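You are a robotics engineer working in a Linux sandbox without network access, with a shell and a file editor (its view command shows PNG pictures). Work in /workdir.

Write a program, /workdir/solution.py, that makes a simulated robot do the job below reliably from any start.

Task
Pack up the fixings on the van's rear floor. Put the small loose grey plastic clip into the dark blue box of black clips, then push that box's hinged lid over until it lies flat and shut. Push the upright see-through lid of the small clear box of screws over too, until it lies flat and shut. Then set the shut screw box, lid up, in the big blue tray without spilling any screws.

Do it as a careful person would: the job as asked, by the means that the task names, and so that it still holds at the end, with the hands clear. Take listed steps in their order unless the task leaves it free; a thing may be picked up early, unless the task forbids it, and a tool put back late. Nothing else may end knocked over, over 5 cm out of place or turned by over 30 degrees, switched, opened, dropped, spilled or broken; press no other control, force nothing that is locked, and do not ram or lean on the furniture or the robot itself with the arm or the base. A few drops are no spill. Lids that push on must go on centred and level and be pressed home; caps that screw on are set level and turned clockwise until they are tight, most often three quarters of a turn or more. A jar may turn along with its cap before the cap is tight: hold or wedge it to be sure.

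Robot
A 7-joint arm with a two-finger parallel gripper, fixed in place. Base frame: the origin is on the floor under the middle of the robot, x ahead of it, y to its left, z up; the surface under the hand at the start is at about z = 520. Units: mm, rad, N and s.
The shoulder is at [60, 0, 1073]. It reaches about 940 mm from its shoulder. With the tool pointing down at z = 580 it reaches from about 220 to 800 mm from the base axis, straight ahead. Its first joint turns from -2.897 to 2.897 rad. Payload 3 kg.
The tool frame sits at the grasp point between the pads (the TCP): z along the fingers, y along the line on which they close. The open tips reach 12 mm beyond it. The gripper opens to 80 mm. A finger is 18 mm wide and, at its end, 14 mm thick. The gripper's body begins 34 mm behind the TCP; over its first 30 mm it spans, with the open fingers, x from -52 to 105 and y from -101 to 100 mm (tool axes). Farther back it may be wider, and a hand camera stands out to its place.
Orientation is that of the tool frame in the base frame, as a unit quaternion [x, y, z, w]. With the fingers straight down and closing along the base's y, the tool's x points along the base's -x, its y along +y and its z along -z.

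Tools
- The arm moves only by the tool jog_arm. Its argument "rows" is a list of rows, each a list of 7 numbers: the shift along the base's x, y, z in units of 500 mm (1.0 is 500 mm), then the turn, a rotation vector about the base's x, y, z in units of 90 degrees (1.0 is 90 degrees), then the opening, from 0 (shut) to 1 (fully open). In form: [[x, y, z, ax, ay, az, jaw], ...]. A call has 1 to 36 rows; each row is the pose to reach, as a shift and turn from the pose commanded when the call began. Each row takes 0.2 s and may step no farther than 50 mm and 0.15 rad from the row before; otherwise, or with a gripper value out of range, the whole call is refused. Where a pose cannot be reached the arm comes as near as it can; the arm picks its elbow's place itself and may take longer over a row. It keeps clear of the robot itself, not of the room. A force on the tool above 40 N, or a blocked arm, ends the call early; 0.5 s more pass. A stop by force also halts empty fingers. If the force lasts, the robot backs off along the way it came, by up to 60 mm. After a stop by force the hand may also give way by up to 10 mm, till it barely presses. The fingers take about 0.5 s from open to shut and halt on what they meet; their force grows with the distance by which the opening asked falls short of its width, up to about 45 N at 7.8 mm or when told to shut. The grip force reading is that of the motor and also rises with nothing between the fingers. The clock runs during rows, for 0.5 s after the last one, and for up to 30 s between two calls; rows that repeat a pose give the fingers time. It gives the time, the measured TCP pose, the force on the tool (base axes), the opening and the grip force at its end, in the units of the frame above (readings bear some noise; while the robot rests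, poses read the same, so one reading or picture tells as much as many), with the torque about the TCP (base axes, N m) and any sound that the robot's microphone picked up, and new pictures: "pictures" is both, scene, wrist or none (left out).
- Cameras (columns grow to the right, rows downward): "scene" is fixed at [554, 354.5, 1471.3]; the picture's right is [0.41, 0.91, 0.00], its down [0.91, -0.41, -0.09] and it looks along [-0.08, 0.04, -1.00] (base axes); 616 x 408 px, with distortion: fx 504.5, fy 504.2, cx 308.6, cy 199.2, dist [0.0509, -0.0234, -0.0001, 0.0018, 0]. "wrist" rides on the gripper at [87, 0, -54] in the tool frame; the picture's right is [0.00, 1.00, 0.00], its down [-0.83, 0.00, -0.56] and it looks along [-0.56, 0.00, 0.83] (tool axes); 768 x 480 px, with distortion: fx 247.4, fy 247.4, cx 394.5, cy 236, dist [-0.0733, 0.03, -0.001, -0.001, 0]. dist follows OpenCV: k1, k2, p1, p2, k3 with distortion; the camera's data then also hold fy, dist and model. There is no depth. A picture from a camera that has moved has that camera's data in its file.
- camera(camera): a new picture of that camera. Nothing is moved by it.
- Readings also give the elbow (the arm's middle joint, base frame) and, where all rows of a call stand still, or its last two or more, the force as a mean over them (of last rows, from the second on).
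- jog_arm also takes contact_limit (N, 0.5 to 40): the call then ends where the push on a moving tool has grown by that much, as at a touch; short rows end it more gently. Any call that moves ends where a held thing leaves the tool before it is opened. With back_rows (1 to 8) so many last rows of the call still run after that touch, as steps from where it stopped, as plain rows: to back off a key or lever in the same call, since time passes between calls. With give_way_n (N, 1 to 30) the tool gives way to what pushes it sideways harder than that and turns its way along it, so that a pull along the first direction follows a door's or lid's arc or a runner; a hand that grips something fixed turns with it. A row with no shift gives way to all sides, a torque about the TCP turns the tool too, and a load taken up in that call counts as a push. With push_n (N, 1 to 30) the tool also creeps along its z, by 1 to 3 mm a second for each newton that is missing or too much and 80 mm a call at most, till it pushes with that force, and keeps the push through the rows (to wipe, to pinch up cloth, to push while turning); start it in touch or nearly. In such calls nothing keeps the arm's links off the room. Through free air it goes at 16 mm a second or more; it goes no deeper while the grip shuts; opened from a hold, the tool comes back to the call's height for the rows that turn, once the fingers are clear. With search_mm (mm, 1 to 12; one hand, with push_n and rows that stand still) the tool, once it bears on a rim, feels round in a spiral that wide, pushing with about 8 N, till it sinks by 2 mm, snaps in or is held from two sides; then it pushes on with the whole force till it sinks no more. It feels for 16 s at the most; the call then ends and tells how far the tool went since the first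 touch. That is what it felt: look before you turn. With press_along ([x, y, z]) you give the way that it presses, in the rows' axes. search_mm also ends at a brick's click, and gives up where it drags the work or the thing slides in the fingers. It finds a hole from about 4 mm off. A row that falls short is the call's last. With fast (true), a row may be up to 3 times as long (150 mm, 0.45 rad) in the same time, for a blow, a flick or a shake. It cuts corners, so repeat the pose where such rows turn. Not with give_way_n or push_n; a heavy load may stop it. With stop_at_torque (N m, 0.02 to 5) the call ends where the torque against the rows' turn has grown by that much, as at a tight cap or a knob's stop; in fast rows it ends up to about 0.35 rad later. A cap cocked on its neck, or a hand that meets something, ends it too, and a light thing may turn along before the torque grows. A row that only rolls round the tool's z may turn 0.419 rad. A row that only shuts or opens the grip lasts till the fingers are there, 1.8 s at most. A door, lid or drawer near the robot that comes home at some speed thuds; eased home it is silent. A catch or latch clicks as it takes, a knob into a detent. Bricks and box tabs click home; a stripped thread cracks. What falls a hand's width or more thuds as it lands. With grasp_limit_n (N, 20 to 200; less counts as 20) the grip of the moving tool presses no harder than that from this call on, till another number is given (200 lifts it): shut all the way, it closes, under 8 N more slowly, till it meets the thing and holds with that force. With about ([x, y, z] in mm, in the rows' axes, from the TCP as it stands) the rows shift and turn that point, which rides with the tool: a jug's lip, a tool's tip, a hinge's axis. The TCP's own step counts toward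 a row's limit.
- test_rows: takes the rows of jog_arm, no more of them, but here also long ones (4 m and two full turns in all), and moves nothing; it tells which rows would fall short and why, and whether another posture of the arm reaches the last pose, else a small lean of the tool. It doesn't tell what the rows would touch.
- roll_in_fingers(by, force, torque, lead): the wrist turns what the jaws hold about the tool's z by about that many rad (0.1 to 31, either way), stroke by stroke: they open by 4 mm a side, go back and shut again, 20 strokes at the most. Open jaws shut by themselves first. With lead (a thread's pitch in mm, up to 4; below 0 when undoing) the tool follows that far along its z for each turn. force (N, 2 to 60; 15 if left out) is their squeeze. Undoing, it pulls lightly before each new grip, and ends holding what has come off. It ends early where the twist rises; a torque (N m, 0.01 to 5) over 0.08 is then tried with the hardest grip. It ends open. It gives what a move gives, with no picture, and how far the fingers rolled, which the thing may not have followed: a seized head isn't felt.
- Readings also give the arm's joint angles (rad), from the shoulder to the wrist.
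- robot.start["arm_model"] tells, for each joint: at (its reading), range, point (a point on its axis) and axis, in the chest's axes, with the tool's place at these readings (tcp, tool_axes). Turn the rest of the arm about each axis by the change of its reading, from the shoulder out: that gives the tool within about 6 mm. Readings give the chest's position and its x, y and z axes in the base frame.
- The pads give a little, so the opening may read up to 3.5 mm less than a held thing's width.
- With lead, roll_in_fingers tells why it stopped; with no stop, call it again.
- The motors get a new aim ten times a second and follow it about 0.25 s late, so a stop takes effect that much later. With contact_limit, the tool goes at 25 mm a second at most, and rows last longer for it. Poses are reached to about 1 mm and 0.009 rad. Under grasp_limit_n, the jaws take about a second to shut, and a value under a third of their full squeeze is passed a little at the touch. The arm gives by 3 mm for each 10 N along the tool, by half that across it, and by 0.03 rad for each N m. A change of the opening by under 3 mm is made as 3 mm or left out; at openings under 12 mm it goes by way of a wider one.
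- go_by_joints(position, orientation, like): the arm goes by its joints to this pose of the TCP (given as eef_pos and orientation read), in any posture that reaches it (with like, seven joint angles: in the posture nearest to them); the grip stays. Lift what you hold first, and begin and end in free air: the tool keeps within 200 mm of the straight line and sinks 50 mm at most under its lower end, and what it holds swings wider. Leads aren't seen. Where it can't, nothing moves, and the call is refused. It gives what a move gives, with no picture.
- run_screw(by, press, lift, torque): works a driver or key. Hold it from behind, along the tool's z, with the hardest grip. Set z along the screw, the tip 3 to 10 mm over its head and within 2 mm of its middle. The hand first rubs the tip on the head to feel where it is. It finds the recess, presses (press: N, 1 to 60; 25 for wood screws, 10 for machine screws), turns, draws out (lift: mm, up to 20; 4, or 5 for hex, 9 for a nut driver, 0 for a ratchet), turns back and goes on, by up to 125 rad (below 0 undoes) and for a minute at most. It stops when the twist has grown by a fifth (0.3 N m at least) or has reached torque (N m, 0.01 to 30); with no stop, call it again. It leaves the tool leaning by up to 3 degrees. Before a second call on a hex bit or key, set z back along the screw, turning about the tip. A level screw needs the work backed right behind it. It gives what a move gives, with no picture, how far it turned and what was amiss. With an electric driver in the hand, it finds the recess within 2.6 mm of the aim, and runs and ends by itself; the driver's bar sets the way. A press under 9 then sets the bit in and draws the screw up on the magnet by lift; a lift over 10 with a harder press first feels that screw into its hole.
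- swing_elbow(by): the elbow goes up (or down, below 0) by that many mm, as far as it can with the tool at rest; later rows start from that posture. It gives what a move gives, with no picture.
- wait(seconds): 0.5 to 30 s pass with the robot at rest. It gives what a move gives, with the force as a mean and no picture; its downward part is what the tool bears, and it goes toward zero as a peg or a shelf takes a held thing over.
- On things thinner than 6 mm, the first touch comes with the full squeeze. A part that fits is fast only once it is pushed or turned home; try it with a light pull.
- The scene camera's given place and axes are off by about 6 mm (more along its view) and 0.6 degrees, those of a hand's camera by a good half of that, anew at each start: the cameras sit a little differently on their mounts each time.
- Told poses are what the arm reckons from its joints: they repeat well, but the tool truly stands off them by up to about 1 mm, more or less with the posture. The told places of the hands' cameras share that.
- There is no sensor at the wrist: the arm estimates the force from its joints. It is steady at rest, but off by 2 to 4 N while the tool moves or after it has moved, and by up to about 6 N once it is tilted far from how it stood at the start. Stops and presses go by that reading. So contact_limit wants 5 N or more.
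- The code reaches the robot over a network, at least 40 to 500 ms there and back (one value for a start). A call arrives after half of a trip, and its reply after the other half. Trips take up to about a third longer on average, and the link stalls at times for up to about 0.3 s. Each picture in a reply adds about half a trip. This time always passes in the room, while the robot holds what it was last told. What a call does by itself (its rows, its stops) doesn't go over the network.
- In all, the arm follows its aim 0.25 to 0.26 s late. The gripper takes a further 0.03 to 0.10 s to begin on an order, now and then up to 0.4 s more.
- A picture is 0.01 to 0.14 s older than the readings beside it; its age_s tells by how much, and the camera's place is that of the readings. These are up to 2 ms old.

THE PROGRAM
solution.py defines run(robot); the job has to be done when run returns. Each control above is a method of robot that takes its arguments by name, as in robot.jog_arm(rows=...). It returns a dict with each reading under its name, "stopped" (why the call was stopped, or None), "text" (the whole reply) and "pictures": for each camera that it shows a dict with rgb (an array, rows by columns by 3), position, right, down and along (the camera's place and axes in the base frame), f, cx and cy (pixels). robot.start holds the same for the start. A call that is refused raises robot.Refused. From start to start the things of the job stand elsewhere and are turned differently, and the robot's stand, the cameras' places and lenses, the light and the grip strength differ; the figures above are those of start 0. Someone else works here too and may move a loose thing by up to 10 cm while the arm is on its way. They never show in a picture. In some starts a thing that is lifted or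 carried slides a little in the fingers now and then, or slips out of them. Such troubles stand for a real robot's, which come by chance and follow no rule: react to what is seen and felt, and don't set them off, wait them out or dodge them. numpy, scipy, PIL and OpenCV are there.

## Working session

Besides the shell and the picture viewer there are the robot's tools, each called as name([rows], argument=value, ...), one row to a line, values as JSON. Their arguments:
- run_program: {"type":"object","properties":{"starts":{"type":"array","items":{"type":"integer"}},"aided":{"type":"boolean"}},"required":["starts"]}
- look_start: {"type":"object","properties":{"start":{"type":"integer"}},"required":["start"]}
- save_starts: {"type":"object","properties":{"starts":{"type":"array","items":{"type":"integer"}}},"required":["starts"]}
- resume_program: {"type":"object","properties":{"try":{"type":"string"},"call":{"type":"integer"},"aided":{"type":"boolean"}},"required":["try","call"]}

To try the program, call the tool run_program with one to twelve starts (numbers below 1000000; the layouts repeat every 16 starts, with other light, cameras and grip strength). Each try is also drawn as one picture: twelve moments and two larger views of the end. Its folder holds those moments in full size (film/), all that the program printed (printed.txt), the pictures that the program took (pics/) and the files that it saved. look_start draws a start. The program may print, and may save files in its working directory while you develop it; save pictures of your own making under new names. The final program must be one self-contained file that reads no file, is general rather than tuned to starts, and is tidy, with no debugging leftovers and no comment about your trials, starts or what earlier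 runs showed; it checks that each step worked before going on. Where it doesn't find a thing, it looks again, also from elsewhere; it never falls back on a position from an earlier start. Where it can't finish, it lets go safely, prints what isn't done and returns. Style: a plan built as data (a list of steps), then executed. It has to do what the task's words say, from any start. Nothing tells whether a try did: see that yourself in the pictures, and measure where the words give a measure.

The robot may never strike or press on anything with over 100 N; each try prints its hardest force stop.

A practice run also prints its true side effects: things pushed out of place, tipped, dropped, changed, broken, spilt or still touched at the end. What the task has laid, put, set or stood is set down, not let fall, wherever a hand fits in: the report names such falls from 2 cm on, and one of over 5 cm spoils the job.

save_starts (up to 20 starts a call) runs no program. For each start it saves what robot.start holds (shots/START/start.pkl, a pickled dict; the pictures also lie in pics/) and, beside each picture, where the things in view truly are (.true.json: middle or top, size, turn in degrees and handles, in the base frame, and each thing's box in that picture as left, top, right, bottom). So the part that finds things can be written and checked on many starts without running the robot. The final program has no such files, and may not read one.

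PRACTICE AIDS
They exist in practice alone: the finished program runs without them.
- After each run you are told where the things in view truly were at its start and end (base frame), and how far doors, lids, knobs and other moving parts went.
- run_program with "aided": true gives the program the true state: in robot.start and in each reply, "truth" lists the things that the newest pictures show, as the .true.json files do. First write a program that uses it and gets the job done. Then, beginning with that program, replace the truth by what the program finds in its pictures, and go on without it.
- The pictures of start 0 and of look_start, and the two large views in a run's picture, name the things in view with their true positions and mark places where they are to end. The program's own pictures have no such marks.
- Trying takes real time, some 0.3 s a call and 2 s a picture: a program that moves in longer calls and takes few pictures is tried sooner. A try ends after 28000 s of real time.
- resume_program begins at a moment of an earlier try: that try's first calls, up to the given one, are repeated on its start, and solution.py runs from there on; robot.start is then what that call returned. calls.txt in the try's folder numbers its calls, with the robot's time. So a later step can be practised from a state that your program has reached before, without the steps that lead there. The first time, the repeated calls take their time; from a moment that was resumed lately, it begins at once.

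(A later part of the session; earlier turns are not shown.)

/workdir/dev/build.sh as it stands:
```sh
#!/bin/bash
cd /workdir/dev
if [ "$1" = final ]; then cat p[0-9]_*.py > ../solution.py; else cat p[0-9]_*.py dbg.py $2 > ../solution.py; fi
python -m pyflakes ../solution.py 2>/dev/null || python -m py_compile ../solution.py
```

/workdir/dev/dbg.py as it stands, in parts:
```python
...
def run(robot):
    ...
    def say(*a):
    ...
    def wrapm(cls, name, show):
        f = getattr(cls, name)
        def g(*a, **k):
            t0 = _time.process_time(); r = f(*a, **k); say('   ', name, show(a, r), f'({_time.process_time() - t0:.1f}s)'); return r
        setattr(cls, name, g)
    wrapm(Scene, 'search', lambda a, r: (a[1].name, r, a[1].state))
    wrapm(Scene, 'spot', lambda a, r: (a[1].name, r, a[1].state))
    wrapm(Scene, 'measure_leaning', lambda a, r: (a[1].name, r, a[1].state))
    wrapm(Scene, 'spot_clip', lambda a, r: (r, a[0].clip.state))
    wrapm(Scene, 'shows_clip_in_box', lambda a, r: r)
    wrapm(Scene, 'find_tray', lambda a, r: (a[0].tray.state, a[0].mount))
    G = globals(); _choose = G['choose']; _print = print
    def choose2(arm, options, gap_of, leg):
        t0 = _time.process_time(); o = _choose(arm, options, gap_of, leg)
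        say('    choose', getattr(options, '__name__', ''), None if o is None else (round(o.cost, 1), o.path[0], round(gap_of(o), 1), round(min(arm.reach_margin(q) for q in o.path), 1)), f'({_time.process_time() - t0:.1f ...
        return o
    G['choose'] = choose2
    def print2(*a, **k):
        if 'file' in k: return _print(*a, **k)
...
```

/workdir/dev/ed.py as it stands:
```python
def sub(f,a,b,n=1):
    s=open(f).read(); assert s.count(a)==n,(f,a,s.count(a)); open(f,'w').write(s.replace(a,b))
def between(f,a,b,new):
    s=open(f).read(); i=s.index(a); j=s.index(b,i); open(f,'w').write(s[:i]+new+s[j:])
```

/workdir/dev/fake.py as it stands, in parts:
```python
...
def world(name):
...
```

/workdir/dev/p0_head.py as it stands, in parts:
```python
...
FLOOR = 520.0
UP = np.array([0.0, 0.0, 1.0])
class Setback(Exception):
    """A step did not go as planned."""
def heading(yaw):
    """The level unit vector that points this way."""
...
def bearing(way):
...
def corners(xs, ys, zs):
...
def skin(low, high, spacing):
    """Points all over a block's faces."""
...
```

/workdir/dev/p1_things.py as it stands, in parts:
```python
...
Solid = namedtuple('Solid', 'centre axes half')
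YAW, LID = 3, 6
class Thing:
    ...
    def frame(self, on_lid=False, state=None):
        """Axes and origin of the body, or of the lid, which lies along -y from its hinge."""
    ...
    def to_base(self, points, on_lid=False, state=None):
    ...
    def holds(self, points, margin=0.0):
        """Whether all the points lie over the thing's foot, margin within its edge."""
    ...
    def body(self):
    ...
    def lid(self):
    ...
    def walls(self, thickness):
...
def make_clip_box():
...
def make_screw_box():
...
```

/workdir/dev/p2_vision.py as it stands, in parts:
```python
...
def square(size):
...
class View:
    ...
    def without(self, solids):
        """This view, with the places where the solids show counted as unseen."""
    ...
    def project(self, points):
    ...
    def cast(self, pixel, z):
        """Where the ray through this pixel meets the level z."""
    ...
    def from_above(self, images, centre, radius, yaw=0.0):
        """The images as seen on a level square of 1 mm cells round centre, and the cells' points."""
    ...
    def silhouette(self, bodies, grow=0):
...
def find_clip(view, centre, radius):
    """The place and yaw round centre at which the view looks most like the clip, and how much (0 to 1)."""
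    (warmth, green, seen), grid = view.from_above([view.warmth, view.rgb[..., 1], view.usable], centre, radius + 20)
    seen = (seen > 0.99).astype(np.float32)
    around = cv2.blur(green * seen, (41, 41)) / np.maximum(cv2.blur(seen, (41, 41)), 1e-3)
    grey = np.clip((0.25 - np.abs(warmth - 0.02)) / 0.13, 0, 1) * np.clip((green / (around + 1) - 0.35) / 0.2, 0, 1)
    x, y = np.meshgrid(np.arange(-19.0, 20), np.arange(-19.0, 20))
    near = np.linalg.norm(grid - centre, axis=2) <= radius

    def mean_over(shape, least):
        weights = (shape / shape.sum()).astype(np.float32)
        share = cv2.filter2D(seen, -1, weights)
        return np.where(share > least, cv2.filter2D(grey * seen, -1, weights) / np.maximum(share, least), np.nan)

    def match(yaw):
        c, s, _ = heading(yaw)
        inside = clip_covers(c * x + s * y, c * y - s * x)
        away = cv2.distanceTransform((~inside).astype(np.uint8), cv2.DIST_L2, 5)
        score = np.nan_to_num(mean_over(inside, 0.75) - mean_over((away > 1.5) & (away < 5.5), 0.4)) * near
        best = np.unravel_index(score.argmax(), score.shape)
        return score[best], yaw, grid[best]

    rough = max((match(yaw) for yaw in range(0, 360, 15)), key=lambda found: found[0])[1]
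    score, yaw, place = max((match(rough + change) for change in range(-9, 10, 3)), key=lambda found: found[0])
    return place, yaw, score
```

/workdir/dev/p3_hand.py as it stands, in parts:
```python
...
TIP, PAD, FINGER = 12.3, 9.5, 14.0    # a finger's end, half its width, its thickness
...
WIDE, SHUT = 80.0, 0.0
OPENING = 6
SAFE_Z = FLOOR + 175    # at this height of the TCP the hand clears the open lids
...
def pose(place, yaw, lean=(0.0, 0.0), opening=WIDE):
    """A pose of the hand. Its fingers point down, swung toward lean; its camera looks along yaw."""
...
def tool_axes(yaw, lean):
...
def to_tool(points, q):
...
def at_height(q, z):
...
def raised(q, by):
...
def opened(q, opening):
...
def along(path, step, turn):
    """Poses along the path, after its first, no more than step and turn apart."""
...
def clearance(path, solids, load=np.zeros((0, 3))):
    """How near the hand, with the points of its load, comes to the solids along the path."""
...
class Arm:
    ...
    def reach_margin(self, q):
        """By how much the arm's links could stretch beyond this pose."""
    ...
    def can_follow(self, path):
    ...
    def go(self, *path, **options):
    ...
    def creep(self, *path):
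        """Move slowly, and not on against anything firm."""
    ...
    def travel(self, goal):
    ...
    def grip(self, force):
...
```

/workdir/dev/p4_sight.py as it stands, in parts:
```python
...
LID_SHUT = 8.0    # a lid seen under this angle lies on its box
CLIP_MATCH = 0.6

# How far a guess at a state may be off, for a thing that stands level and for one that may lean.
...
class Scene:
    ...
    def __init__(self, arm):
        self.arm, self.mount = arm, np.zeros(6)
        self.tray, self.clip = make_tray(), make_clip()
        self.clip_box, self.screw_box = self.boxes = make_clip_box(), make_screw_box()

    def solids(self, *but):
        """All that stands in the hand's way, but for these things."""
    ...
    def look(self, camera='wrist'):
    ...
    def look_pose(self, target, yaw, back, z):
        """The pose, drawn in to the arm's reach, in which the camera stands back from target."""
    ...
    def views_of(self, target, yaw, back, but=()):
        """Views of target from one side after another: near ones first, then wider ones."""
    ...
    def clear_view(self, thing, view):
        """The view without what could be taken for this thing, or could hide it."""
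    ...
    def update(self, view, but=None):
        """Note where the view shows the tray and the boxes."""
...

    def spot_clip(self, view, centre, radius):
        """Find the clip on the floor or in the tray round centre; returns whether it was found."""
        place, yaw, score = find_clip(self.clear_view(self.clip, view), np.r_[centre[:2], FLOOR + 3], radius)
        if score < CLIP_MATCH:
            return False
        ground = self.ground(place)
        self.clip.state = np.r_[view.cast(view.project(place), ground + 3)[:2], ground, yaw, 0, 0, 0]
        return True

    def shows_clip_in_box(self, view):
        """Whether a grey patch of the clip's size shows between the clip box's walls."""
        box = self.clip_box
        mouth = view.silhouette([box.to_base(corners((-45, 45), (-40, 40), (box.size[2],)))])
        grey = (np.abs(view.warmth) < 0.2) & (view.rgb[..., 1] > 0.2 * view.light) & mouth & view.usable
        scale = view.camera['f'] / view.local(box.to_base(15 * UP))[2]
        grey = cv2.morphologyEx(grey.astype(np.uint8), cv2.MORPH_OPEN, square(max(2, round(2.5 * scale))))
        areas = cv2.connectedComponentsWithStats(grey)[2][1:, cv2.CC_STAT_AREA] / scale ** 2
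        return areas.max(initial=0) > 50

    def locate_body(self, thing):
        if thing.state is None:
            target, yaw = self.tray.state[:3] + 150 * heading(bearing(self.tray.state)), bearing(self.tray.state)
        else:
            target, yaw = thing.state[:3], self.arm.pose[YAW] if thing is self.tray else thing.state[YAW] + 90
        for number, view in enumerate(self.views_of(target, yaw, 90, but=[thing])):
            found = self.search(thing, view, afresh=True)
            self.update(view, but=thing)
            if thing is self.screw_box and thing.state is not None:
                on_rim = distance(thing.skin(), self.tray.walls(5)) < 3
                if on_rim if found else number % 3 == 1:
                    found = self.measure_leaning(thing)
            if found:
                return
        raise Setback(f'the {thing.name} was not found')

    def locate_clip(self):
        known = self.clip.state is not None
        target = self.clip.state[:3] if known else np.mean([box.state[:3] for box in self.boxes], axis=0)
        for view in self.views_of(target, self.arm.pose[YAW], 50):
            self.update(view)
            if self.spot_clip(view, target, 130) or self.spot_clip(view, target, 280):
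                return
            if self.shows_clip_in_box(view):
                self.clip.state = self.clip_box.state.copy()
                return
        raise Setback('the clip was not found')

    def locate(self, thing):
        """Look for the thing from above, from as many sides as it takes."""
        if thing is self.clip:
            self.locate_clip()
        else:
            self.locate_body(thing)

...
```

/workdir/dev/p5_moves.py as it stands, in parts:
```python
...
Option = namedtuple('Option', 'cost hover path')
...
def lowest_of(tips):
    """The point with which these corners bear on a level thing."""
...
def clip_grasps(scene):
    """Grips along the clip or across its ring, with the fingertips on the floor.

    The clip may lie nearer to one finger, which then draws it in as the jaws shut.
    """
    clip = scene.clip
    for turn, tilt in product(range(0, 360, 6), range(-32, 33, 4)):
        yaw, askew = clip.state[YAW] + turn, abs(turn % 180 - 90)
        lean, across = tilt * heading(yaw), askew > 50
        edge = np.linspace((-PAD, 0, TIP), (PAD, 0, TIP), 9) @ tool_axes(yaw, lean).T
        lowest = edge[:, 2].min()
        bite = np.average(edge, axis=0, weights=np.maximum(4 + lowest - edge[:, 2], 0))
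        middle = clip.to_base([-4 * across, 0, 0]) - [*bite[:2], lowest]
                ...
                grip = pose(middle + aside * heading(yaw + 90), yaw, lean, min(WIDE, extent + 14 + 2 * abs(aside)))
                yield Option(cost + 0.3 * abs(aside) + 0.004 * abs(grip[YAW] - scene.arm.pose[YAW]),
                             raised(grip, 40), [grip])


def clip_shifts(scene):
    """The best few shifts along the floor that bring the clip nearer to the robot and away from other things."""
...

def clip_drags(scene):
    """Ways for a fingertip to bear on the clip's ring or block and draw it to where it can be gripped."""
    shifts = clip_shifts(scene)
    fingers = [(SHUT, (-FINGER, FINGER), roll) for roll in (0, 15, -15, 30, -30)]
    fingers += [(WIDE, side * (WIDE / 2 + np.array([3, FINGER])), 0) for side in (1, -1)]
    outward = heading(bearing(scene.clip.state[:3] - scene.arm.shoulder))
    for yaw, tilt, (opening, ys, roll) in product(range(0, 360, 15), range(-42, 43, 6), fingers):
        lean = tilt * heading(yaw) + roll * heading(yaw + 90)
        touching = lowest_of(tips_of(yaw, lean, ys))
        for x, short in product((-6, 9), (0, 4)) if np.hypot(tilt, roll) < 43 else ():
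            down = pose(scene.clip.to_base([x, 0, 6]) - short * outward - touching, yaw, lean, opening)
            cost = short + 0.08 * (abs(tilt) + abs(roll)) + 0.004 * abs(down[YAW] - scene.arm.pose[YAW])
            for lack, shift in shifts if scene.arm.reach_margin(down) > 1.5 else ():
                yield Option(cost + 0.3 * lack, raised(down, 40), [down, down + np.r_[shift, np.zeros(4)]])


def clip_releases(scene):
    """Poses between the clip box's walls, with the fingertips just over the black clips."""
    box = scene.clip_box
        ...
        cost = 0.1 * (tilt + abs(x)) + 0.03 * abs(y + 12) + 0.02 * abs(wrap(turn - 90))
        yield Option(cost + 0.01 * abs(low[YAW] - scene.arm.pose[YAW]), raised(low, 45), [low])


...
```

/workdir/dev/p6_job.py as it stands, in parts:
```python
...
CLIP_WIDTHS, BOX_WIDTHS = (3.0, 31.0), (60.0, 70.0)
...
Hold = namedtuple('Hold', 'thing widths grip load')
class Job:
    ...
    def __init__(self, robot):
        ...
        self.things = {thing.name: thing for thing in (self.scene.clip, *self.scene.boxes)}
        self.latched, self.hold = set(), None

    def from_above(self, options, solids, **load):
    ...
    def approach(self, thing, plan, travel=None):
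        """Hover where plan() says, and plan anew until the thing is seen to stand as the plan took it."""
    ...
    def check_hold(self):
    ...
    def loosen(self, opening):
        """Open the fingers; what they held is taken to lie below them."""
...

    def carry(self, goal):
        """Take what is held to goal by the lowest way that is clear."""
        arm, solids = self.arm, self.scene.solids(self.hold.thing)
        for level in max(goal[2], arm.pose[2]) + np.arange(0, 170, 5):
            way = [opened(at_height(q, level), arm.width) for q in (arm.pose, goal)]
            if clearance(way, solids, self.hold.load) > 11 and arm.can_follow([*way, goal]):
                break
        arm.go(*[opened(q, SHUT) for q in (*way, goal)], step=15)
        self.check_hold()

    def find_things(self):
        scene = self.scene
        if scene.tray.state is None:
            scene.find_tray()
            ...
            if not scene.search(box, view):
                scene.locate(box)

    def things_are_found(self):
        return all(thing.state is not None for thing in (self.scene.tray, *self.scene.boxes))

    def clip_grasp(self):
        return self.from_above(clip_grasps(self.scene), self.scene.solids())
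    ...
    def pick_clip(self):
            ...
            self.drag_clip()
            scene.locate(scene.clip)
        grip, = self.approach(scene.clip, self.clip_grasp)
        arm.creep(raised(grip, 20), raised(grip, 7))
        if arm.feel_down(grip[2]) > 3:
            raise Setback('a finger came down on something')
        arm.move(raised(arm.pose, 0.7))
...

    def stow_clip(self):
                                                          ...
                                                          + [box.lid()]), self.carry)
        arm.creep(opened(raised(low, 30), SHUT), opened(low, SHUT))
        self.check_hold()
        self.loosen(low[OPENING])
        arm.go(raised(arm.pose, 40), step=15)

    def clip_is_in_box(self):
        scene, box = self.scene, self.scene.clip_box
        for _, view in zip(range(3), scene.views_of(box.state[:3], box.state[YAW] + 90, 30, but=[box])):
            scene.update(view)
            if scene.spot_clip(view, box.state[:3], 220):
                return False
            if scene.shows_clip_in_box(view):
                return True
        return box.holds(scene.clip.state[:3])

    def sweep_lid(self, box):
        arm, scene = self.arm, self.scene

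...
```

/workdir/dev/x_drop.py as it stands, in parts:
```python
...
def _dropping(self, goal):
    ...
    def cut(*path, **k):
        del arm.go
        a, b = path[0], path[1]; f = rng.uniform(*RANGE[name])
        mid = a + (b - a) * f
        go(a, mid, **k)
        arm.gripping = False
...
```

```bash
cd /workdir/dev; cat >> p2_vision.py <<'E'
def find_speck(view, centre, radius):
    """The place and yaw of the nearest grey speck on the wood that could be the clip, on edge or half hidden."""
    blue = cv2.dilate((view.warmth < -0.22).view(np.uint8), square(3)) > 0
    images = [(np.abs(view.warmth - 0.02) < 0.17) & ~blue, view.warmth > 0.2, view.rgb[..., 1], view.usable]
    (grey, wood, green, seen), grid = view.from_above(images, centre, radius + 30)
    grey = cv2.morphologyEx((grey > 0.5).view(np.uint8), cv2.MORPH_OPEN, square(3))
    count, labels = cv2.connectedComponents(cv2.dilate(grey, square(5)))
    specks = []
    for halo in (labels == label for label in range(1, count)):
        speck, around = halo & (grey > 0), (cv2.dilate(halo.view(np.uint8), square(5)) > 0) & ~halo
        if 25 < speck.sum() < 450 and seen[around].mean() > 0.6 and wood[around].mean() > 0.35:
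            place = grid[speck].mean(axis=0)
            way = np.linalg.svd(grid[speck] - place, full_matrices=False)[2][0]
            is_hole = np.percentile(green[speck], 75) < 0.55 * np.median(green[around])
            if np.ptp(grid[speck] @ way) < 36 and np.linalg.norm(place - centre) < radius and not is_hole:
                specks.append((place, bearing(way)))
    return min(specks, key=lambda speck: np.linalg.norm(speck[0] - centre), default=None)


E
python - <<'E'
from ed import *
s=open('p2_vision.py').read()
s=s.replace("    return place, yaw, score\n\n\ndef find_speck","    return place, yaw, score\n\n\ndef find_speck")
open('p2_vision.py','w').write(s)
sub('p2_vision.py','''    """The place and yaw round centre at which the view looks most like the clip, and how much (0 to 1)."""''','''    """The place and yaw round centre at which the view shows the clip lying flat, if it does."""''')
sub('p2_vision.py','    return place, yaw, score\n','    return (place, yaw) if score > 0.6 else None\n')
f='p4_sight.py'
sub(f,'CLIP_MATCH = 0.6\n','')
sub(f,'''        self.clip_box, self.screw_box = self.boxes = make_clip_box(), make_screw_box()
''','''        self.clip_box, self.screw_box = self.boxes = make_clip_box(), make_screw_box()
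        self.inside_before = None
''')
between(f,'    def spot_clip(self','    def locate_body','''    def spot_clip(self, view, centre, radius):
        """Find the clip on the floor or in the tray round centre; returns whether it was found."""
        centre = np.r_[centre[:2], FLOOR + 3]
        found = find_clip(self.clear_view(self.clip, view), centre, radius)
        if not found:
            screws, clips = self.screw_box, self.clip_box
            mouth = Solid(clips.to_base(44 * UP), clips.frame()[0], np.array([47, 42, 1]))
            found = find_speck(view.without([screws.body(), screws.lid(), mouth]), centre, min(radius, 150))
        if found:
            place, ground = found[0], self.ground(found[0])
            self.clip.state = np.r_[view.cast(view.project(place), ground + 3)[:2], ground, found[1], 0, 0, 0]
        return bool(found)

    def look_into_box(self):
        """The view from over the clip box, and how light and colourless each 1 mm cell of its inside is."""
        box = self.clip_box
        self.arm.travel(self.look_pose(box.state[:3], box.state[YAW] + 90, 20, SAFE_Z))
        view = self.look()
        self.update(view)
        mouth = view.silhouette([box.to_base(corners((-46, 46), (-41, 41), (box.size[2],)))]) & view.usable
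        (grey,), _ = view.from_above([view.rgb.min(axis=2) / view.light * mouth], box.to_base(8 * UP), 48, box.state[YAW])
        return view, grey

    def shows_clip(self, inside):
        """Whether the clip box's inside shows a light patch that it did not show before."""
        gain = cv2.morphologyEx(inside, cv2.MORPH_OPEN, square(3)) / (cv2.dilate(self.inside_before, square(5)) + 0.04)
        return np.sort(gain.ravel())[-25] > 1.5

''')
between(f,'    def locate_clip','    def locate(self','''    def locate_clip(self):
        known = self.clip.state is not None
        target = self.clip.state[:3] if known else np.mean([box.state[:3] for box in self.boxes], axis=0)
        for view in self.views_of(target, self.arm.pose[YAW], 50):
            self.update(view)
            if self.spot_clip(view, target, 130) or self.spot_clip(view, target, 280):
                return
        raise Setback('the clip was not found')

''')
f='p6_job.py'
sub(f,'''                scene.locate(box)

    def things_are_found(self):
        return all(thing.state is not None for thing in (self.scene.tray, *self.scene.boxes))
''','''                scene.locate(box)
        _, scene.inside_before = scene.look_into_box()

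    def things_are_found(self):
        return all(thing.state is not None for thing in (self.scene.tray, *self.scene.boxes))
''')
sub(f,'''        scene.locate(scene.clip)
        if box.holds(scene.clip.state[:3]):
            return
        self.pick_clip()
''','''        if self.clip_was_taken and self.clip_is_in_box():
            return
        scene.locate(scene.clip)
        self.pick_clip()
''')
sub(f,'''        self.loosen(low[OPENING])
''','''        self.loosen(low[OPENING])
        self.clip_was_put = True
''')
between(f,'    def clip_is_in_box','    def sweep_lid','''    def clip_is_in_box(self):
        """It shows there, or it was let go between the box's walls and shows nowhere else."""
        scene = self.scene
        view, inside = scene.look_into_box()
        if scene.shows_clip(inside):
            return True
        if scene.spot_clip(view, scene.clip_box.state[:3], 200):
            self.clip_was_put = False
        return self.clip_was_put

''')
sub(f,'''        self.latched, self.hold = set(), None
''','''        self.latched, self.hold, self.clip_was_put = set(), None, False
''')
sub(f,"if self.clip_was_taken and self.clip_is_in_box():","if scene.clip.state is not None and self.clip_is_in_box():")
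between(f,'    def carry(self','    def find_things','''    def carry(self, goal):
        """Take what is held to goal by the lowest way that is clear, if need be turning nearer to the robot."""
        arm, solids = self.arm, self.scene.solids(self.hold.thing)
        inward = np.r_[-heading(bearing(arm.pose)), np.zeros(4)]
        for level, detour in product(max(goal[2], arm.pose[2]) + np.arange(0, 170, 5), (0, 30, 60)):
            turning = [np.r_[(arm.pose + detour * inward)[:3], goal[3:]]] if detour else []
            way = [opened(at_height(q, level), arm.width) for q in (arm.pose, *turning, goal)]
            if clearance(way, solids, self.hold.load) > 9 and arm.can_follow([*way, goal]):
                break
        arm.go(*[opened(q, SHUT) for q in (*way, goal)], step=15)
        self.check_hold()

''')
sub(f,"arm.creep(opened(raised(low, 30), SHUT), opened(low, SHUT))","arm.creep(opened(low, SHUT))")
f='p5_moves.py'
sub(f,"raised(low, 45), [low])","raised(low, 30), [low])")
between(f,'def clip_drags','def clip_releases','''def clip_drags(scene):
    """Ways for a fingertip's end to bear on the clip's ring or block and draw it to where it can be gripped."""
    arm, solids, shifts = scene.arm, scene.solids(), clip_shifts(scene)
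    fingers = [(SHUT, np.array([-11, 0, 11]), roll) for roll in (0, 10, -10, 20, -20)]
    fingers += [(WIDE, side * (WIDE / 2 + np.array([7, 13])), 0) for side in (1, -1)]
    for yaw, tilt, (opening, ys, roll) in product(range(0, 360, 15), range(-42, 43, 7), fingers):
        lean = tilt * heading(yaw) + roll * heading(yaw + 90)
        end = corners((-PAD, 0, PAD), ys, (TIP,)) @ tool_axes(yaw, lean).T
        for touching, x in product(end[end[:, 2] < end[:, 2].min() + 5], (-6, 9)):
            down = pose(scene.clip.to_base([x, 0, 6]) - touching, yaw, lean, opening)
            if arm.reach_margin(down) > 1.5 and clearance([down], solids) > 2.5:
                cost = 0.3 * np.linalg.norm(touching - lowest_of(end)) + 0.08 * (abs(tilt) + abs(roll))
                cost += 0.004 * abs(down[YAW] - arm.pose[YAW])
                for lack, shift in shifts:
                    yield Option(cost + 0.3 * lack, raised(down, 40), [down, down + np.r_[shift, np.zeros(4)]])


''')
sub('dbg.py',"    wrapm(Scene, 'shows_clip_in_box', lambda a, r: r)\n","""    wrapm(Scene, 'shows_clip', lambda a, r: (r, np.sort((cv2.morphologyEx(a[1], cv2.MORPH_OPEN, square(3)) / (cv2.dilate(a[0].inside_before, square(5)) + 0.04)).ravel())[[-1,-10,-25,-50]].round(2).tolist()))
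    _fs = find_speck
    def fs(*a):
        r = _fs(*a); say('    speck', r); return r
    globals()['find_speck'] = fs
""")
E
tail -5 p2_vision.py | cat -A | cut -c1-50 | tail -3; grep -n -B4 "^def find_speck" p2_vision.py; python - <<'E'
from fake import *
for n in 'ABCD':
    job=world(n); sc=job.scene; arm=job.arm
    g=job.clip_grasp().path[0]; arm.pose=g; arm.width=25; job.hold=Hold(sc.clip,CLIP_WIDTHS,g,to_tool(sc.clip.skin(),g)); arm.pose=raised(g,12)
    b=sc.clip_box; o=job.from_above(clip_releases(sc), sc.solids(b)+b.walls(3)+[b.lid()])
    arm.go=lambda *p,**k: print(n,np.array(p)[:,:6].round().tolist()); job.check_hold=lambda:0; t=time.time(); job.carry(o.hover); print(time.time()-t)
job=world('D'); sc=job.scene; sc.clip.state[:4]=718,354,520,78; t=time.time(); print(job.from_above(clip_drags(sc),sc.solids()),time.time()-t)
job=world('A'); sc=job.scene; sc.clip.state[:4]=562,456,520,-28; t=time.time(); print(job.clip_grasp(),job.from_above(clip_drags(sc),sc.solids()),time.time()-t)
E
```

```text
    return min(specks, key=lambda speck: np.linalg
$
$
273-    score, yaw, place = max((match(rough + change) for change in range(-9, 10, 3)), key=lambda found: found[0])
274-    return (place, yaw) if score > 0.6 else None
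275-
276-
277:def find_speck(view, centre, radius):
A [[619.0, 475.0, 596.0, -27.0, 14.0, -7.0], [595.0, 457.0, 596.0, 45.0, 0.0, 0.0], [657.0, 346.0, 596.0, 45.0, 0.0, 0.0], [657.0, 346.0, 591.0, 45.0, 0.0, 0.0]]
0.02367401123046875
B [[773.0, 0.0, 591.0, -90.0, -0.0, -0.0], [713.0, 0.0, 591.0, 0.0, 0.0, -0.0], [708.0, -120.0, 591.0, 0.0, 0.0, -0.0], [708.0, -120.0, 591.0, 0.0, 0.0, -0.0]]
0.014864921569824219
C [[654.0, 440.0, 591.0, -15.0, 12.0, -3.0], [629.0, 424.0, 591.0, 45.0, 0.0, 0.0], [692.0, 310.0, 591.0, 45.0, 0.0, 0.0], [692.0, 310.0, 591.0, 45.0, 0.0, 0.0]]
0.010109186172485352
D [[688.0, 405.0, 611.0, 159.0, 30.0, -11.0], [636.0, 375.0, 611.0, 45.0, 0.0, 0.0], [727.0, 275.0, 611.0, 45.0, 0.0, 0.0], [727.0, 275.0, 591.0, 45.0, 0.0, 0.0]]
0.06170940399169922
Option(cost=np.float64(8.995329869434883), hover=array([680.3, 327.4, 577.9, -45. ,   9.9,  -9.9,  80. ]), path=[array([680.3, 327.4, 537.9, -45. ,   9.9,  -9.9,  80. ]), array([647.4, 315.5, 537.9, -45. ,   9.9,  -9.9,  80. ])]) 2.557978391647339
Option(cost=np.float64(3.830597135770231), hover=array([554. , 451.2, 572.3, -34. ,   0. ,  -0. ,  46.6]), path=[array([554. , 451.2, 532.3, -34. ,   0. ,  -0. ,  46.6])]) Option(cost=np.float64(4.040671295729206), hover=array([581.6, 451.2, 581.1,  45. ,  12. ,  -2.1,   0. ]), path=[array([581.6, 451.2, 541.1,  45. ,  12. ,  -2.1,   0. ]), array([590.2, 500.5, 541.1,  45. ,  12. ,  -2.1,   0. ])]) 5.721655368804932
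```

```bash
cd /workdir/dev; python - <<'E'
from ed import *
f='p5_moves.py'
sub(f,'''                yield Option(cost + 0.3 * abs(aside) + 0.004 * abs(grip[YAW] - scene.arm.pose[YAW]),
                             raised(grip, 40), [grip])
''','''                yield Option(cost + 0.3 * abs(aside) + 0.004 * abs(grip[YAW] - scene.arm.pose[YAW]),
                             raised(grip, 40), [opened(grip, share * grip[OPENING]) for share in (1, 0.65, 0.3)])
''')
f='p6_job.py'
sub(f,"grip, = self.approach(scene.clip, self.clip_grasp)","grip = self.approach(scene.clip, self.clip_grasp)[0]")
sub(f,'''            if clearance(way, solids, self.hold.load) > 9 and arm.can_follow([*way, goal]):
''','''            least = np.clip(clearance(way[:1], solids, load) - 1, 5, 9)
            if clearance(way, solids, load) > least and arm.can_follow([*way, goal]):
''')
sub(f,"arm, solids = self.arm, self.scene.solids(self.hold.thing)","arm, solids, load = self.arm, self.scene.solids(self.hold.thing), self.hold.load")
sub('x_drop.py','''a, b = path[0], path[1]; f = rng.uniform(*RANGE[name])
        mid = a + (b - a) * f
        go(a, mid, **k)''','''poses = along([arm.pose, *path], 15, 7.4); f = rng.uniform(*RANGE[name]); poses = poses[:1 + int(f * len(poses))]
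        mid = poses[-1]
        go(*poses, **k)''')
E
(echo "DROPS={'clip':5,'screw box':0}; RANGE={'clip':(0.1,.85)}; PLAN[2:]=[]; PLAN[1]=PLAN[1]._replace(tries=12)"; cat x_drop.py) > x_tmp.py; ./build.sh dbg x_tmp.py
cat > clipsum.py <<'E'
import sys,glob,re
for d in sorted(glob.glob(f'/workdir/runs/{sys.argv[1]}_start*'),key=lambda d:int(d.split('start')[1])):
    print('==',d.split('/')[-1]); last=None
    for l in open(d+'/log.txt').read().replace('np.float64','').replace('array','').replace('np.','').split('\n'):
        l=re.sub(r' +',' ',l)
        if 'TRUTH curtain' in l: last=l[20:]
        elif 'shows_clip' in l: print('  inbox',l[12:60],'| truth',last)
        elif 'speck' in l and 'None' not in l: print('  ',l[:60])
        elif 'choose clip_drags' in l or 'choose clip_grasps None' in l: print('  ',l[:110])
        elif 'grasp_l' in l: print('   grip w',l.split(' w ')[1])
        elif l.startswith('## Setback') and 'practice' not in l or l.startswith('## Not'): print('  ',l.split('": ')[-1][:110])
E
```

```text
(no output)
```

run_program(starts=[3,17,6,20], aided=true)

```text
start 3: the program ran to its end; ended at 470 s after 208 calls; force stops 2, the hardest at 40 N; side effects: none; picture: runs/020_start3/film.png
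truly, at the start (base frame, mm): curtain clip middle [617.0, 476.0, 523.0], turned -45.0 degrees; clip box middle [665.0, 354.0, 543.0], turned -45.0 degrees; clip box lid middle [709.0, 399.0, 612.0], turned to 110.0 degrees (shut 0.0, open 110.0); screw box lid middle [538.0, 625.0, 585.0], turned to 90.0 degrees (shut 0.0, open 150.0); screw box middle [545.0, 591.0, 535.0], turned 12.0 degrees; bonded parts tray top [403.0, 460.0, 523.0], turned -45.0 degrees; insulating tape middle [679.0, 170.0, 529.0], turned -45.0 degrees; trim clip middle [667.0, 317.0, 534.0], turned -45.0 degrees; trim clip middle [646.0, 335.0, 534.0], turned -45.0 degrees
truly, at the end (base frame, mm): curtain clip middle [580.0, 446.0, 527.0], turned -145.0 degrees; clip box middle [665.0, 354.0, 543.0], turned -45.0 degrees; clip box lid middle [709.0, 399.0, 612.0], turned to 110.0 degrees (shut 0.0, open 110.0); screw box lid middle [538.0, 625.0, 585.0], turned to 90.0 degrees (shut 0.0, open 150.0); screw box middle [545.0, 591.0, 535.0], turned 12.0 degrees; bonded parts tray top [403.0, 460.0, 523.0], turned -45.0 degrees; trim clip middle [626.0, 355.0, 534.0], turned -45.0 degrees; trim clip middle [646.0, 372.0, 534.0], turned -45.0 degrees; trim clip middle [662.0, 391.0, 534.0], turned -45.0 degrees; screw middle [537.0, 569.0, 545.0], turned -163.0 degrees; screw middle [513.0, 564.0, 545.0], turned -164.0 degrees; screw middle [561.0, 574.0, 545.0], turned -165.0 degrees; screw middle [585.0, 579.0, 545.0], turned 10.0 degrees; screw middle [534.0, 582.0, 545.0], turned 7.0 degrees; screw middle [510.0, 577.0, 545.0], turned -174.0 degrees; trim clip middle [663.0, 356.0, 534.0], turned -45.0 degrees
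truly, parts that move: clip box lid turns from 0 (shut) to 110 (open) degrees: 110 at the start, 110 to 110 on the way, 110 at the end; screw box lid turns from 0 (shut) to 150 (open) degrees: 90 at the start, 90 to 90 on the way, 90 at the end
Setback at "put the clip into the clip box": practice drop at 0.57
Setback at "put the clip into the clip box": the hand cannot get at the clip
Setback at "put the clip into the clip box": a finger came down on something
Setback at "put the clip into the clip box": the check failed
Setback at "put the clip into the clip box": a finger came down on something
Setback at "put the clip into the clip box": a finger came down on something
Setback at "put the clip into the clip box": the hand cannot get at the clip
Setback at "put the clip into the clip box": the hand cannot get at the clip
Setback at "put the clip into the clip box": the hand cannot get at the clip
Setback at "put the clip into the clip box": a finger came down on something
Setback at "put the clip into the clip box": a finger came down on something
Setback at "put the clip into the clip box": a finger came down on something
Not done: put the clip into the clip box

start 17: the program ran to its end; ended at 342 s after 194 calls; force stops 0; side effects: none; picture: runs/020_start17/film.png
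truly, at the start (base frame, mm): curtain clip middle [773.0, 0.0, 523.0], turned -90.0 degrees; clip box middle [720.0, -120.0, 543.0], turned -90.0 degrees; clip box lid middle [784.0, -120.0, 612.0], turned to 110.0 degrees (shut 0.0, open 110.0); screw box lid middle [822.0, 161.0, 585.0], turned to 90.0 degrees (shut 0.0, open 150.0); screw box middle [803.0, 132.0, 535.0], turned -33.0 degrees; bonded parts tray top [610.0, 140.0, 523.0], turned -90.0 degrees
truly, at the end (base frame, mm): curtain clip middle [660.0, -23.0, 522.0], turned -105.0 degrees; clip box middle [720.0, -120.0, 543.0], turned -90.0 degrees; clip box lid middle [784.0, -120.0, 612.0], turned to 110.0 degrees (shut 0.0, open 110.0); screw box lid middle [822.0, 161.0, 585.0], turned to 90.0 degrees (shut 0.0, open 150.0); screw box middle [803.0, 132.0, 535.0], turned -33.0 degrees; bonded parts tray top [612.0, 140.0, 523.0], turned -90.0 degrees; trim clip middle [694.0, -92.0, 534.0], turned -90.0 degrees; trim clip middle [720.0, -94.0, 534.0], turned -90.0 degrees; trim clip middle [745.0, -91.0, 534.0], turned -90.0 degrees; trim clip middle [693.0, -120.0, 534.0], turned -90.0 degrees; trim clip middle [720.0, -117.0, 534.0], turned -90.0 degrees; trim clip middle [745.0, -123.0, 534.0], turned -90.0 degrees; trim clip middle [695.0, -148.0, 534.0], turned -90.0 degrees; trim clip middle [721.0, -146.0, 534.0], turned -90.0 degrees; screw middle [762.0, 135.0, 545.0], turned 151.0 degrees; screw middle [782.0, 122.0, 545.0], turned 152.0 degrees
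truly, parts that move: clip box lid turns from 0 (shut) to 110 (open) degrees: 110 at the start, 110 to 110 on the way, 110 at the end; screw box lid turns from 0 (shut) to 150 (open) degrees: 90 at the start, 90 to 90 on the way, 90 at the end
Setback at "put the clip into the clip box": practice drop at 0.35
Setback at "put the clip into the clip box": practice drop at 0.37
Setback at "put the clip into the clip box": practice drop at 0.70
Setback at "put the clip into the clip box": a finger came down on something
Setback at "put the clip into the clip box": the check failed
Setback at "put the clip into the clip box": a finger came down on something
Setback at "put the clip into the clip box": a finger came down on something
Setback at "put the clip into the clip box": a finger came down on something
Setback at "put the clip into the clip box": a finger came down on something
Setback at "put the clip into the clip box": a finger came down on something
Setback at "put the clip into the clip box": a finger came down on something
Setback at "put the clip into the clip box": a finger came down on something
Not done: put the clip into the clip box

start 6: the program ran to its end; ended at 186 s after 99 calls; force stops 0; side effects: none; picture: runs/020_start6/film.png
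truly, at the start (base frame, mm): curtain clip middle [653.0, 441.0, 523.0], turned -45.0 degrees; clip box middle [700.0, 318.0, 543.0], turned -45.0 degrees; clip box lid middle [745.0, 363.0, 612.0], turned to 110.0 degrees (shut 0.0, open 110.0); screw box lid middle [573.0, 589.0, 585.0], turned to 90.0 degrees (shut 0.0, open 150.0); screw box middle [580.0, 555.0, 535.0], turned 12.0 degrees; bonded parts tray top [438.0, 424.0, 523.0], turned -45.0 degrees; insulating tape middle [714.0, 135.0, 529.0], turned -45.0 degrees
truly, at the end (base frame, mm): curtain clip middle [729.0, 401.0, 522.0], turned -88.0 degrees; clip box middle [700.0, 318.0, 543.0], turned -45.0 degrees; clip box lid middle [745.0, 363.0, 612.0], turned to 110.0 degrees (shut 0.0, open 110.0); screw box lid middle [573.0, 589.0, 585.0], turned to 90.0 degrees (shut 0.0, open 150.0); screw box middle [580.0, 555.0, 535.0], turned 12.0 degrees; bonded parts tray top [438.0, 424.0, 523.0], turned -45.0 degrees; trim clip middle [697.0, 356.0, 534.0], turned -45.0 degrees; trim clip middle [681.0, 337.0, 534.0], turned -45.0 degrees; trim clip middle [662.0, 319.0, 534.0], turned -45.0 degrees; screw middle [596.0, 539.0, 545.0], turned -165.0 degrees; screw middle [620.0, 544.0, 545.0], turned 10.0 degrees; screw middle [572.0, 534.0, 545.0], turned -163.0 degrees; trim clip middle [698.0, 321.0, 534.0], turned -45.0 degrees; trim clip middle [719.0, 334.0, 534.0], turned -45.0 degrees; screw middle [610.0, 547.0, 539.0], turned 97.0 degrees; screw middle [599.0, 545.0, 539.0], turned 108.0 degrees
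truly, parts that move: clip box lid turns from 0 (shut) to 110 (open) degrees: 110 at the start, 110 to 110 on the way, 110 at the end; screw box lid turns from 0 (shut) to 150 (open) degrees: 90 at the start, 90 to 90 on the way, 90 at the end
Setback at "put the clip into the clip box": practice drop at 0.74
Setback at "put the clip into the clip box": the hand cannot get at the clip
Setback at "put the clip into the clip box": the hand cannot get at the clip
Setback at "put the clip into the clip box": the hand cannot get at the clip
Setback at "put the clip into the clip box": the hand cannot get at the clip
Setback at "put the clip into the clip box": the hand cannot get at the clip
Setback at "put the clip into the clip box": the hand cannot get at the clip
Setback at "put the clip into the clip box": the hand cannot get at the clip
Setback at "put the clip into the clip box": the hand cannot get at the clip
Setback at "put the clip into the clip box": the hand cannot get at the clip
Setback at "put the clip into the clip box": the hand cannot get at the clip
Setback at "put the clip into the clip box": the hand cannot get at the clip
Not done: put the clip into the clip box

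start 20: the program ran to its end; ended at 92 s after 54 calls; force stops 0; side effects: none; picture: runs/020_start20/film.png
truly, at the start (base frame, mm): curtain clip middle [688.0, 406.0, 523.0], turned -45.0 degrees; clip box middle [735.0, 283.0, 543.0], turned -45.0 degrees; clip box lid middle [780.0, 328.0, 612.0], turned to 110.0 degrees (shut 0.0, open 110.0); screw box lid middle [608.0, 554.0, 585.0], turned to 90.0 degrees (shut 0.0, open 150.0); screw box middle [616.0, 520.0, 535.0], turned 12.0 degrees; bonded parts tray top [474.0, 389.0, 523.0], turned -45.0 degrees; bonded parts tray middle [474.0, 389.0, 535.0], turned -45.0 degrees; screw middle [584.0, 493.0, 545.0], turned -164.0 degrees; screw middle [581.0, 506.0, 545.0], turned -174.0 degrees; screw middle [578.0, 519.0, 545.0], turned -174.0 degrees; screw middle [576.0, 532.0, 545.0], turned 8.0 degrees; screw middle [608.0, 498.0, 545.0], turned -163.0 degrees; screw middle [605.0, 511.0, 545.0], turned 7.0 degrees; screw middle [602.0, 524.0, 545.0], turned 12.0 degrees; screw middle [613.0, 505.0, 539.0], turned 104.0 degrees; screw middle [600.0, 537.0, 545.0], turned 17.0 degrees
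truly, at the end (base frame, mm): curtain clip middle [707.0, 300.0, 529.0], turned 92.0 degrees; clip box middle [735.0, 283.0, 543.0], turned -45.0 degrees; clip box lid middle [780.0, 328.0, 612.0], turned to 110.0 degrees (shut 0.0, open 110.0); screw box lid middle [608.0, 554.0, 585.0], turned to 90.0 degrees (shut 0.0, open 150.0); screw box middle [616.0, 520.0, 535.0], turned 12.0 degrees; bonded parts tray top [474.0, 389.0, 523.0], turned -45.0 degrees; trim clip middle [754.0, 299.0, 534.0], turned -45.0 degrees; trim clip middle [732.0, 321.0, 534.0], turned -45.0 degrees; trim clip middle [772.0, 281.0, 534.0], turned -45.0 degrees; trim clip middle [723.0, 299.0, 535.0], turned -17.0 degrees; trim clip middle [734.0, 285.0, 534.0], turned -45.0 degrees; trim clip middle [755.0, 265.0, 534.0], turned -45.0 degrees; trim clip middle [717.0, 264.0, 534.0], turned -45.0 degrees; trim clip middle [697.0, 284.0, 534.0], turned -45.0 degrees; trim clip middle [737.0, 246.0, 534.0], turned -45.0 degrees; screw middle [656.0, 509.0, 545.0], turned 10.0 degrees
truly, parts that move: clip box lid turns from 0 (shut) to 110 (open) degrees: 110 at the start, 110 to 110 on the way, 110 at the end; screw box lid turns from 0 (shut) to 150 (open) degrees: 90 at the start, 90 to 90 on the way, 90 at the end
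Setback at "put the clip into the clip box": practice drop at 0.81
Setback at "put the clip into the clip box": practice drop at 0.79
```

```bash
cd /workdir/dev; python clipsum.py 020
```

```text
== 020_start3
   grip w 24.9 
  inbox (False_, [0.8799999952316284, 0.8299999833106995 | truth ([581.0, 444.0, 527.0], -154.0, 90)
    speck (([580.4, 448. , 523. ]), (26.558085225762024))
    speck (([585.1, 448. , 523. ]), (24.511742666175838))
    choose clip_grasps None (2.9s)
   the hand cannot get at the clip
  inbox (False_, [1.0, 0.9399999976158142, 0.91000002622 | truth ([581.0, 444.0, 527.0], -154.0, 90)
    speck (([583.9, 447.4, 523. ]), (25.340324447852744))
    choose clip_grasps None (3.1s)
    choose clip_drags ((2.2), ([551.3, 427.7, 538.3, 120. , -0. , 0. , 80. ]), (14.6), (40.8)) (5.2s)
    speck (([584.4, 452. , 523. ]), (54.145929474401505))
    choose clip_drags ((1.8), ([549. , 435.8, 538.3, 120. , -0. , 0. , 80. ]), (18.7), (44.1)) (4.9s)
    speck (([584.7, 451.8, 523. ]), (48.86410982811891))
    speck (([580.6, 448.4, 523. ]), (32.23448755681416))
    choose clip_grasps None (3.2s)
    choose clip_drags ((2.0), ([547.5, 429.8, 538.3, 120. , -0. , 0. , 80. ]), (13.8), (41.9)) (5.1s)
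    speck (([584. , 453.9, 523. ]), (57.01276068139286))
    choose clip_drags ((1.5), ([548.2, 437.9, 538.3, 120. , -0. , 0. , 80. ]), (19.3), (43.4)) (5.2s)
    speck (([584.2, 453.8, 523. ]), (52.681738126045275))
    speck (([580.5, 449.1, 523. ]), (36.5017941702203))
   a finger came down on something
  inbox (True_, [2.2799999713897705, 1.9900000095367432, | truth ([581.0, 446.0, 527.0], -149.0, 90)
  inbox (False_, [0.8399999737739563, 0.8199999928474426 | truth ([581.0, 446.0, 527.0], -149.0, 90)
    speck (([579.9, 450.7, 523. ]), (31.574078109424416))
   the check failed
  inbox (False_, [0.8899999856948853, 0.8600000143051147 | truth ([581.0, 446.0, 527.0], -149.0, 90)
    speck (([571.1, 423.1, 523. ]), (91.29583473444166))
    speck (([583.9, 451.5, 523. ]), (35.11595175908406))
    speck (([579.2, 453. , 523. ]), (34.2984055509972))
   a finger came down on something
  inbox (False_, [0.9200000166893005, 0.8399999737739563 | truth ([581.0, 446.0, 527.0], -149.0, 90)
    speck (([583.5, 450.3, 523. ]), (34.077647905723445))
    speck (([580.2, 453.9, 523. ]), (36.23935562991284))
   a finger came down on something
  inbox (False_, [0.8600000143051147, 0.8500000238418579 | truth ([581.0, 446.0, 527.0], -149.0, 90)
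    speck (([582.8, 449.5, 523. ]), (35.56979764391054))
    speck (([581.8, 449. , 523. ]), (31.24202914458979))
    choose clip_grasps None (2.7s)
   the hand cannot get at the clip
  inbox (False_, [0.8899999856948853, 0.8299999833106995 | truth ([581.0, 446.0, 527.0], -149.0, 90)
    speck (([579.5, 450.4, 523. ]), (34.51969705493738))
    speck (([581.9, 449.2, 523. ]), (32.4020940761902))
    speck (([581.5, 448.9, 523. ]), (33.05761583388033))
    choose clip_grasps None (2.8s)
   the hand cannot get at the clip
  inbox (False_, [1.0, 0.949999988079071, 0.930000007152 | truth ([581.0, 446.0, 527.0], -149.0, 90)
    speck (([571.4, 423.4, 523. ]), (101.06496836588101))
    speck (([583.4, 451. , 523. ]), (34.78691795866974))
    speck (([582.7, 449.9, 523. ]), (32.86228756440547))
    speck (([581.9, 449. , 523. ]), (35.89838387056116))
    choose clip_grasps None (3.0s)
   the hand cannot get at the clip
  inbox (False_, [0.9100000262260437, 0.8399999737739563 | truth ([581.0, 446.0, 527.0], -149.0, 90)
    speck (([578.9, 450.2, 523. ]), (33.40799254691911))
    speck (([583. , 449.7, 523. ]), (34.95996233083464))
    speck (([579.5, 453.3, 523. ]), (34.13074785894918))
   a finger came down on something
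  inbox (False_, [0.8700000047683716, 0.8500000238418579 | truth ([581.0, 446.0, 527.0], -149.0, 90)
    speck (([583.4, 450.5, 523. ]), (34.13586383747287))
    speck (([579.1, 453.1, 523. ]), (32.944356225012406))
   a finger came down on something
  inbox (False_, [0.9399999976158142, 0.9100000262260437 | truth ([581.0, 446.0, 527.0], -149.0, 90)
    speck (([582.5, 449.3, 523. ]), (32.40011676154866))
    speck (([578.9, 452.9, 523. ]), (32.59996296207196))
   a finger came down on something
   ## Not done: put the clip into the clip box
== 020_start6
   grip w 25.5 
  inbox (False_, [1.0800000429153442, 1.0299999713897705 | truth ([679.0, 405.0, 522.0], -98.0, 170)
    choose clip_grasps None (0.9s)
   the hand cannot get at the clip
  inbox (False_, [0.949999988079071, 0.9399999976158142, | truth ([729.0, 401.0, 522.0], -88.0, 170)
    speck (([605. , 388.9, 523. ]), (88.82895984576494))
    speck (([726.9, 402.2, 523. ]), (12.961391677091633))
    choose clip_grasps None (1.1s)
    choose clip_drags None (1.3s)
   the hand cannot get at the clip
  inbox (False_, [0.8999999761581421, 0.8799999952316284 | truth ([729.0, 401.0, 522.0], -88.0, 170)
    choose clip_grasps None (1.1s)
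    choose clip_drags None (1.2s)
   the hand cannot get at the clip
  inbox (False_, [0.9100000262260437, 0.8999999761581421 | truth ([729.0, 401.0, 522.0], -88.0, 170)
    choose clip_grasps None (1.1s)
    choose clip_drags None (1.3s)
   the hand cannot get at the clip
  inbox (False_, [0.8600000143051147, 0.8299999833106995 | truth ([729.0, 401.0, 522.0], -88.0, 170)
    choose clip_grasps None (1.1s)
    choose clip_drags None (1.3s)
   the hand cannot get at the clip
  inbox (False_, [0.9300000071525574, 0.8999999761581421 | truth ([729.0, 401.0, 522.0], -88.0, 170)
    speck (([605.1, 390. , 523. ]), (86.20267831570429))
    speck (([726.7, 401.5, 523. ]), (-158.60436831264198))
    choose clip_grasps None (1.1s)
    choose clip_drags None (1.4s)
   the hand cannot get at the clip
  inbox (False_, [0.8899999856948853, 0.8500000238418579 | truth ([729.0, 401.0, 522.0], -88.0, 170)
    choose clip_grasps None (1.1s)
    choose clip_drags None (1.3s)
   the hand cannot get at the clip
  inbox (False_, [0.949999988079071, 0.8999999761581421, | truth ([729.0, 401.0, 522.0], -88.0, 170)
    choose clip_grasps None (1.1s)
    choose clip_drags None (1.3s)
   the hand cannot get at the clip
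  inbox (False_, [0.9100000262260437, 0.8399999737739563 | truth ([729.0, 401.0, 522.0], -88.0, 170)
    choose clip_grasps None (1.1s)
    choose clip_drags None (1.4s)
   the hand cannot get at the clip
  inbox (False_, [0.9800000190734863, 0.8899999856948853 | truth ([729.0, 401.0, 522.0], -88.0, 170)
    choose clip_grasps None (1.1s)
    choose clip_drags None (1.4s)
   the hand cannot get at the clip
  inbox (False_, [0.8799999952316284, 0.8600000143051147 | truth ([729.0, 401.0, 522.0], -88.0, 170)
    speck (([605.1, 391.4, 523. ]), (101.28159401890152))
    speck (([726.2, 402. , 523. ]), (15.231171731798222))
    choose clip_grasps None (1.1s)
    choose clip_drags None (1.4s)
   the hand cannot get at the clip
   ## Not done: put the clip into the clip box
== 020_start17
   grip w 24.6 
  inbox (False_, [0.9399999976158142, 0.8700000047683716 | truth ([759.0, 1.0, 523.0], -42.0, 0)
   grip w 24.6 
  inbox (False_, [0.8700000047683716, 0.8100000023841858 | truth ([715.0, -35.0, 523.0], 41.0, 0)
   grip w 12.4 
  inbox (False_, [0.9100000262260437, 0.8500000238418579 | truth ([664.0, -19.0, 527.0], 163.0, 90)
    speck (([670.5, -16.2, 523. ]), (158.04897478901296))
    speck (([666.2, -17.6, 523. ]), (171.56439473960484))
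    choose clip_grasps None (3.5s)
    choose clip_drags ((5.4), ([619.1, -28. , 538.3, 90. , 0. , 0. , 80. ]), (4.5), (131.2)) (7.3s)
    speck (([668.3, -13.7, 523. ]), (175.5180826905979))
   a finger came down on something
  inbox (True_, [1.9299999475479126, 1.649999976158142,  | truth ([660.0, -23.0, 522.0], -105.0, 170)
  inbox (False_, [0.8999999761581421, 0.8799999952316284 | truth ([660.0, -23.0, 522.0], -105.0, 170)
    speck (([668.8, -23.7, 523. ]), (91.93209061225333))
   the check failed
  inbox (False_, [0.8899999856948853, 0.8799999952316284 | truth ([660.0, -23.0, 522.0], -105.0, 170)
   a finger came down on something
  inbox (False_, [0.8500000238418579, 0.8399999737739563 | truth ([660.0, -23.0, 522.0], -105.0, 170)
    speck (([669.2, -23.8, 523. ]), (89.51177316430854))
   a finger came down on something
  inbox (False_, [0.9100000262260437, 0.8600000143051147 | truth ([660.0, -23.0, 522.0], -105.0, 170)
    speck (([669.9, -24.1, 523. ]), (88.48921621972906))
   a finger came down on something
  inbox (False_, [0.8399999737739563, 0.8299999833106995 | truth ([660.0, -23.0, 522.0], -105.0, 170)
    speck (([669.6, -24. , 523. ]), (90.35654516396137))
   a finger came down on something
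  inbox (False_, [0.8600000143051147, 0.8199999928474426 | truth ([660.0, -23.0, 522.0], -105.0, 170)
    speck (([669.5, -23.8, 523. ]), (86.15255161898006))
   a finger came down on something
  inbox (False_, [0.9200000166893005, 0.8799999952316284 | truth ([660.0, -23.0, 522.0], -105.0, 170)
   a finger came down on something
  inbox (False_, [0.9399999976158142, 0.8899999856948853 | truth ([660.0, -23.0, 522.0], -105.0, 170)
    speck (([669.4, -24. , 523. ]), (91.60517742621636))
   a finger came down on something
   ## Not done: put the clip into the clip box
== 020_start20
   grip w 24.3 
  inbox (False_, [0.9900000095367432, 0.9399999976158142 | truth ([668.0, 415.0, 523.0], 157.0, 0)
   grip w 13.0 
  inbox (True_, [3.059999942779541, 2.509999990463257, 2 | truth ([707.0, 300.0, 529.0], 92.0, 11)
  inbox (True_, [3.049999952316284, 2.549999952316284, 2 | truth ([707.0, 300.0, 529.0], 92.0, 11)
```

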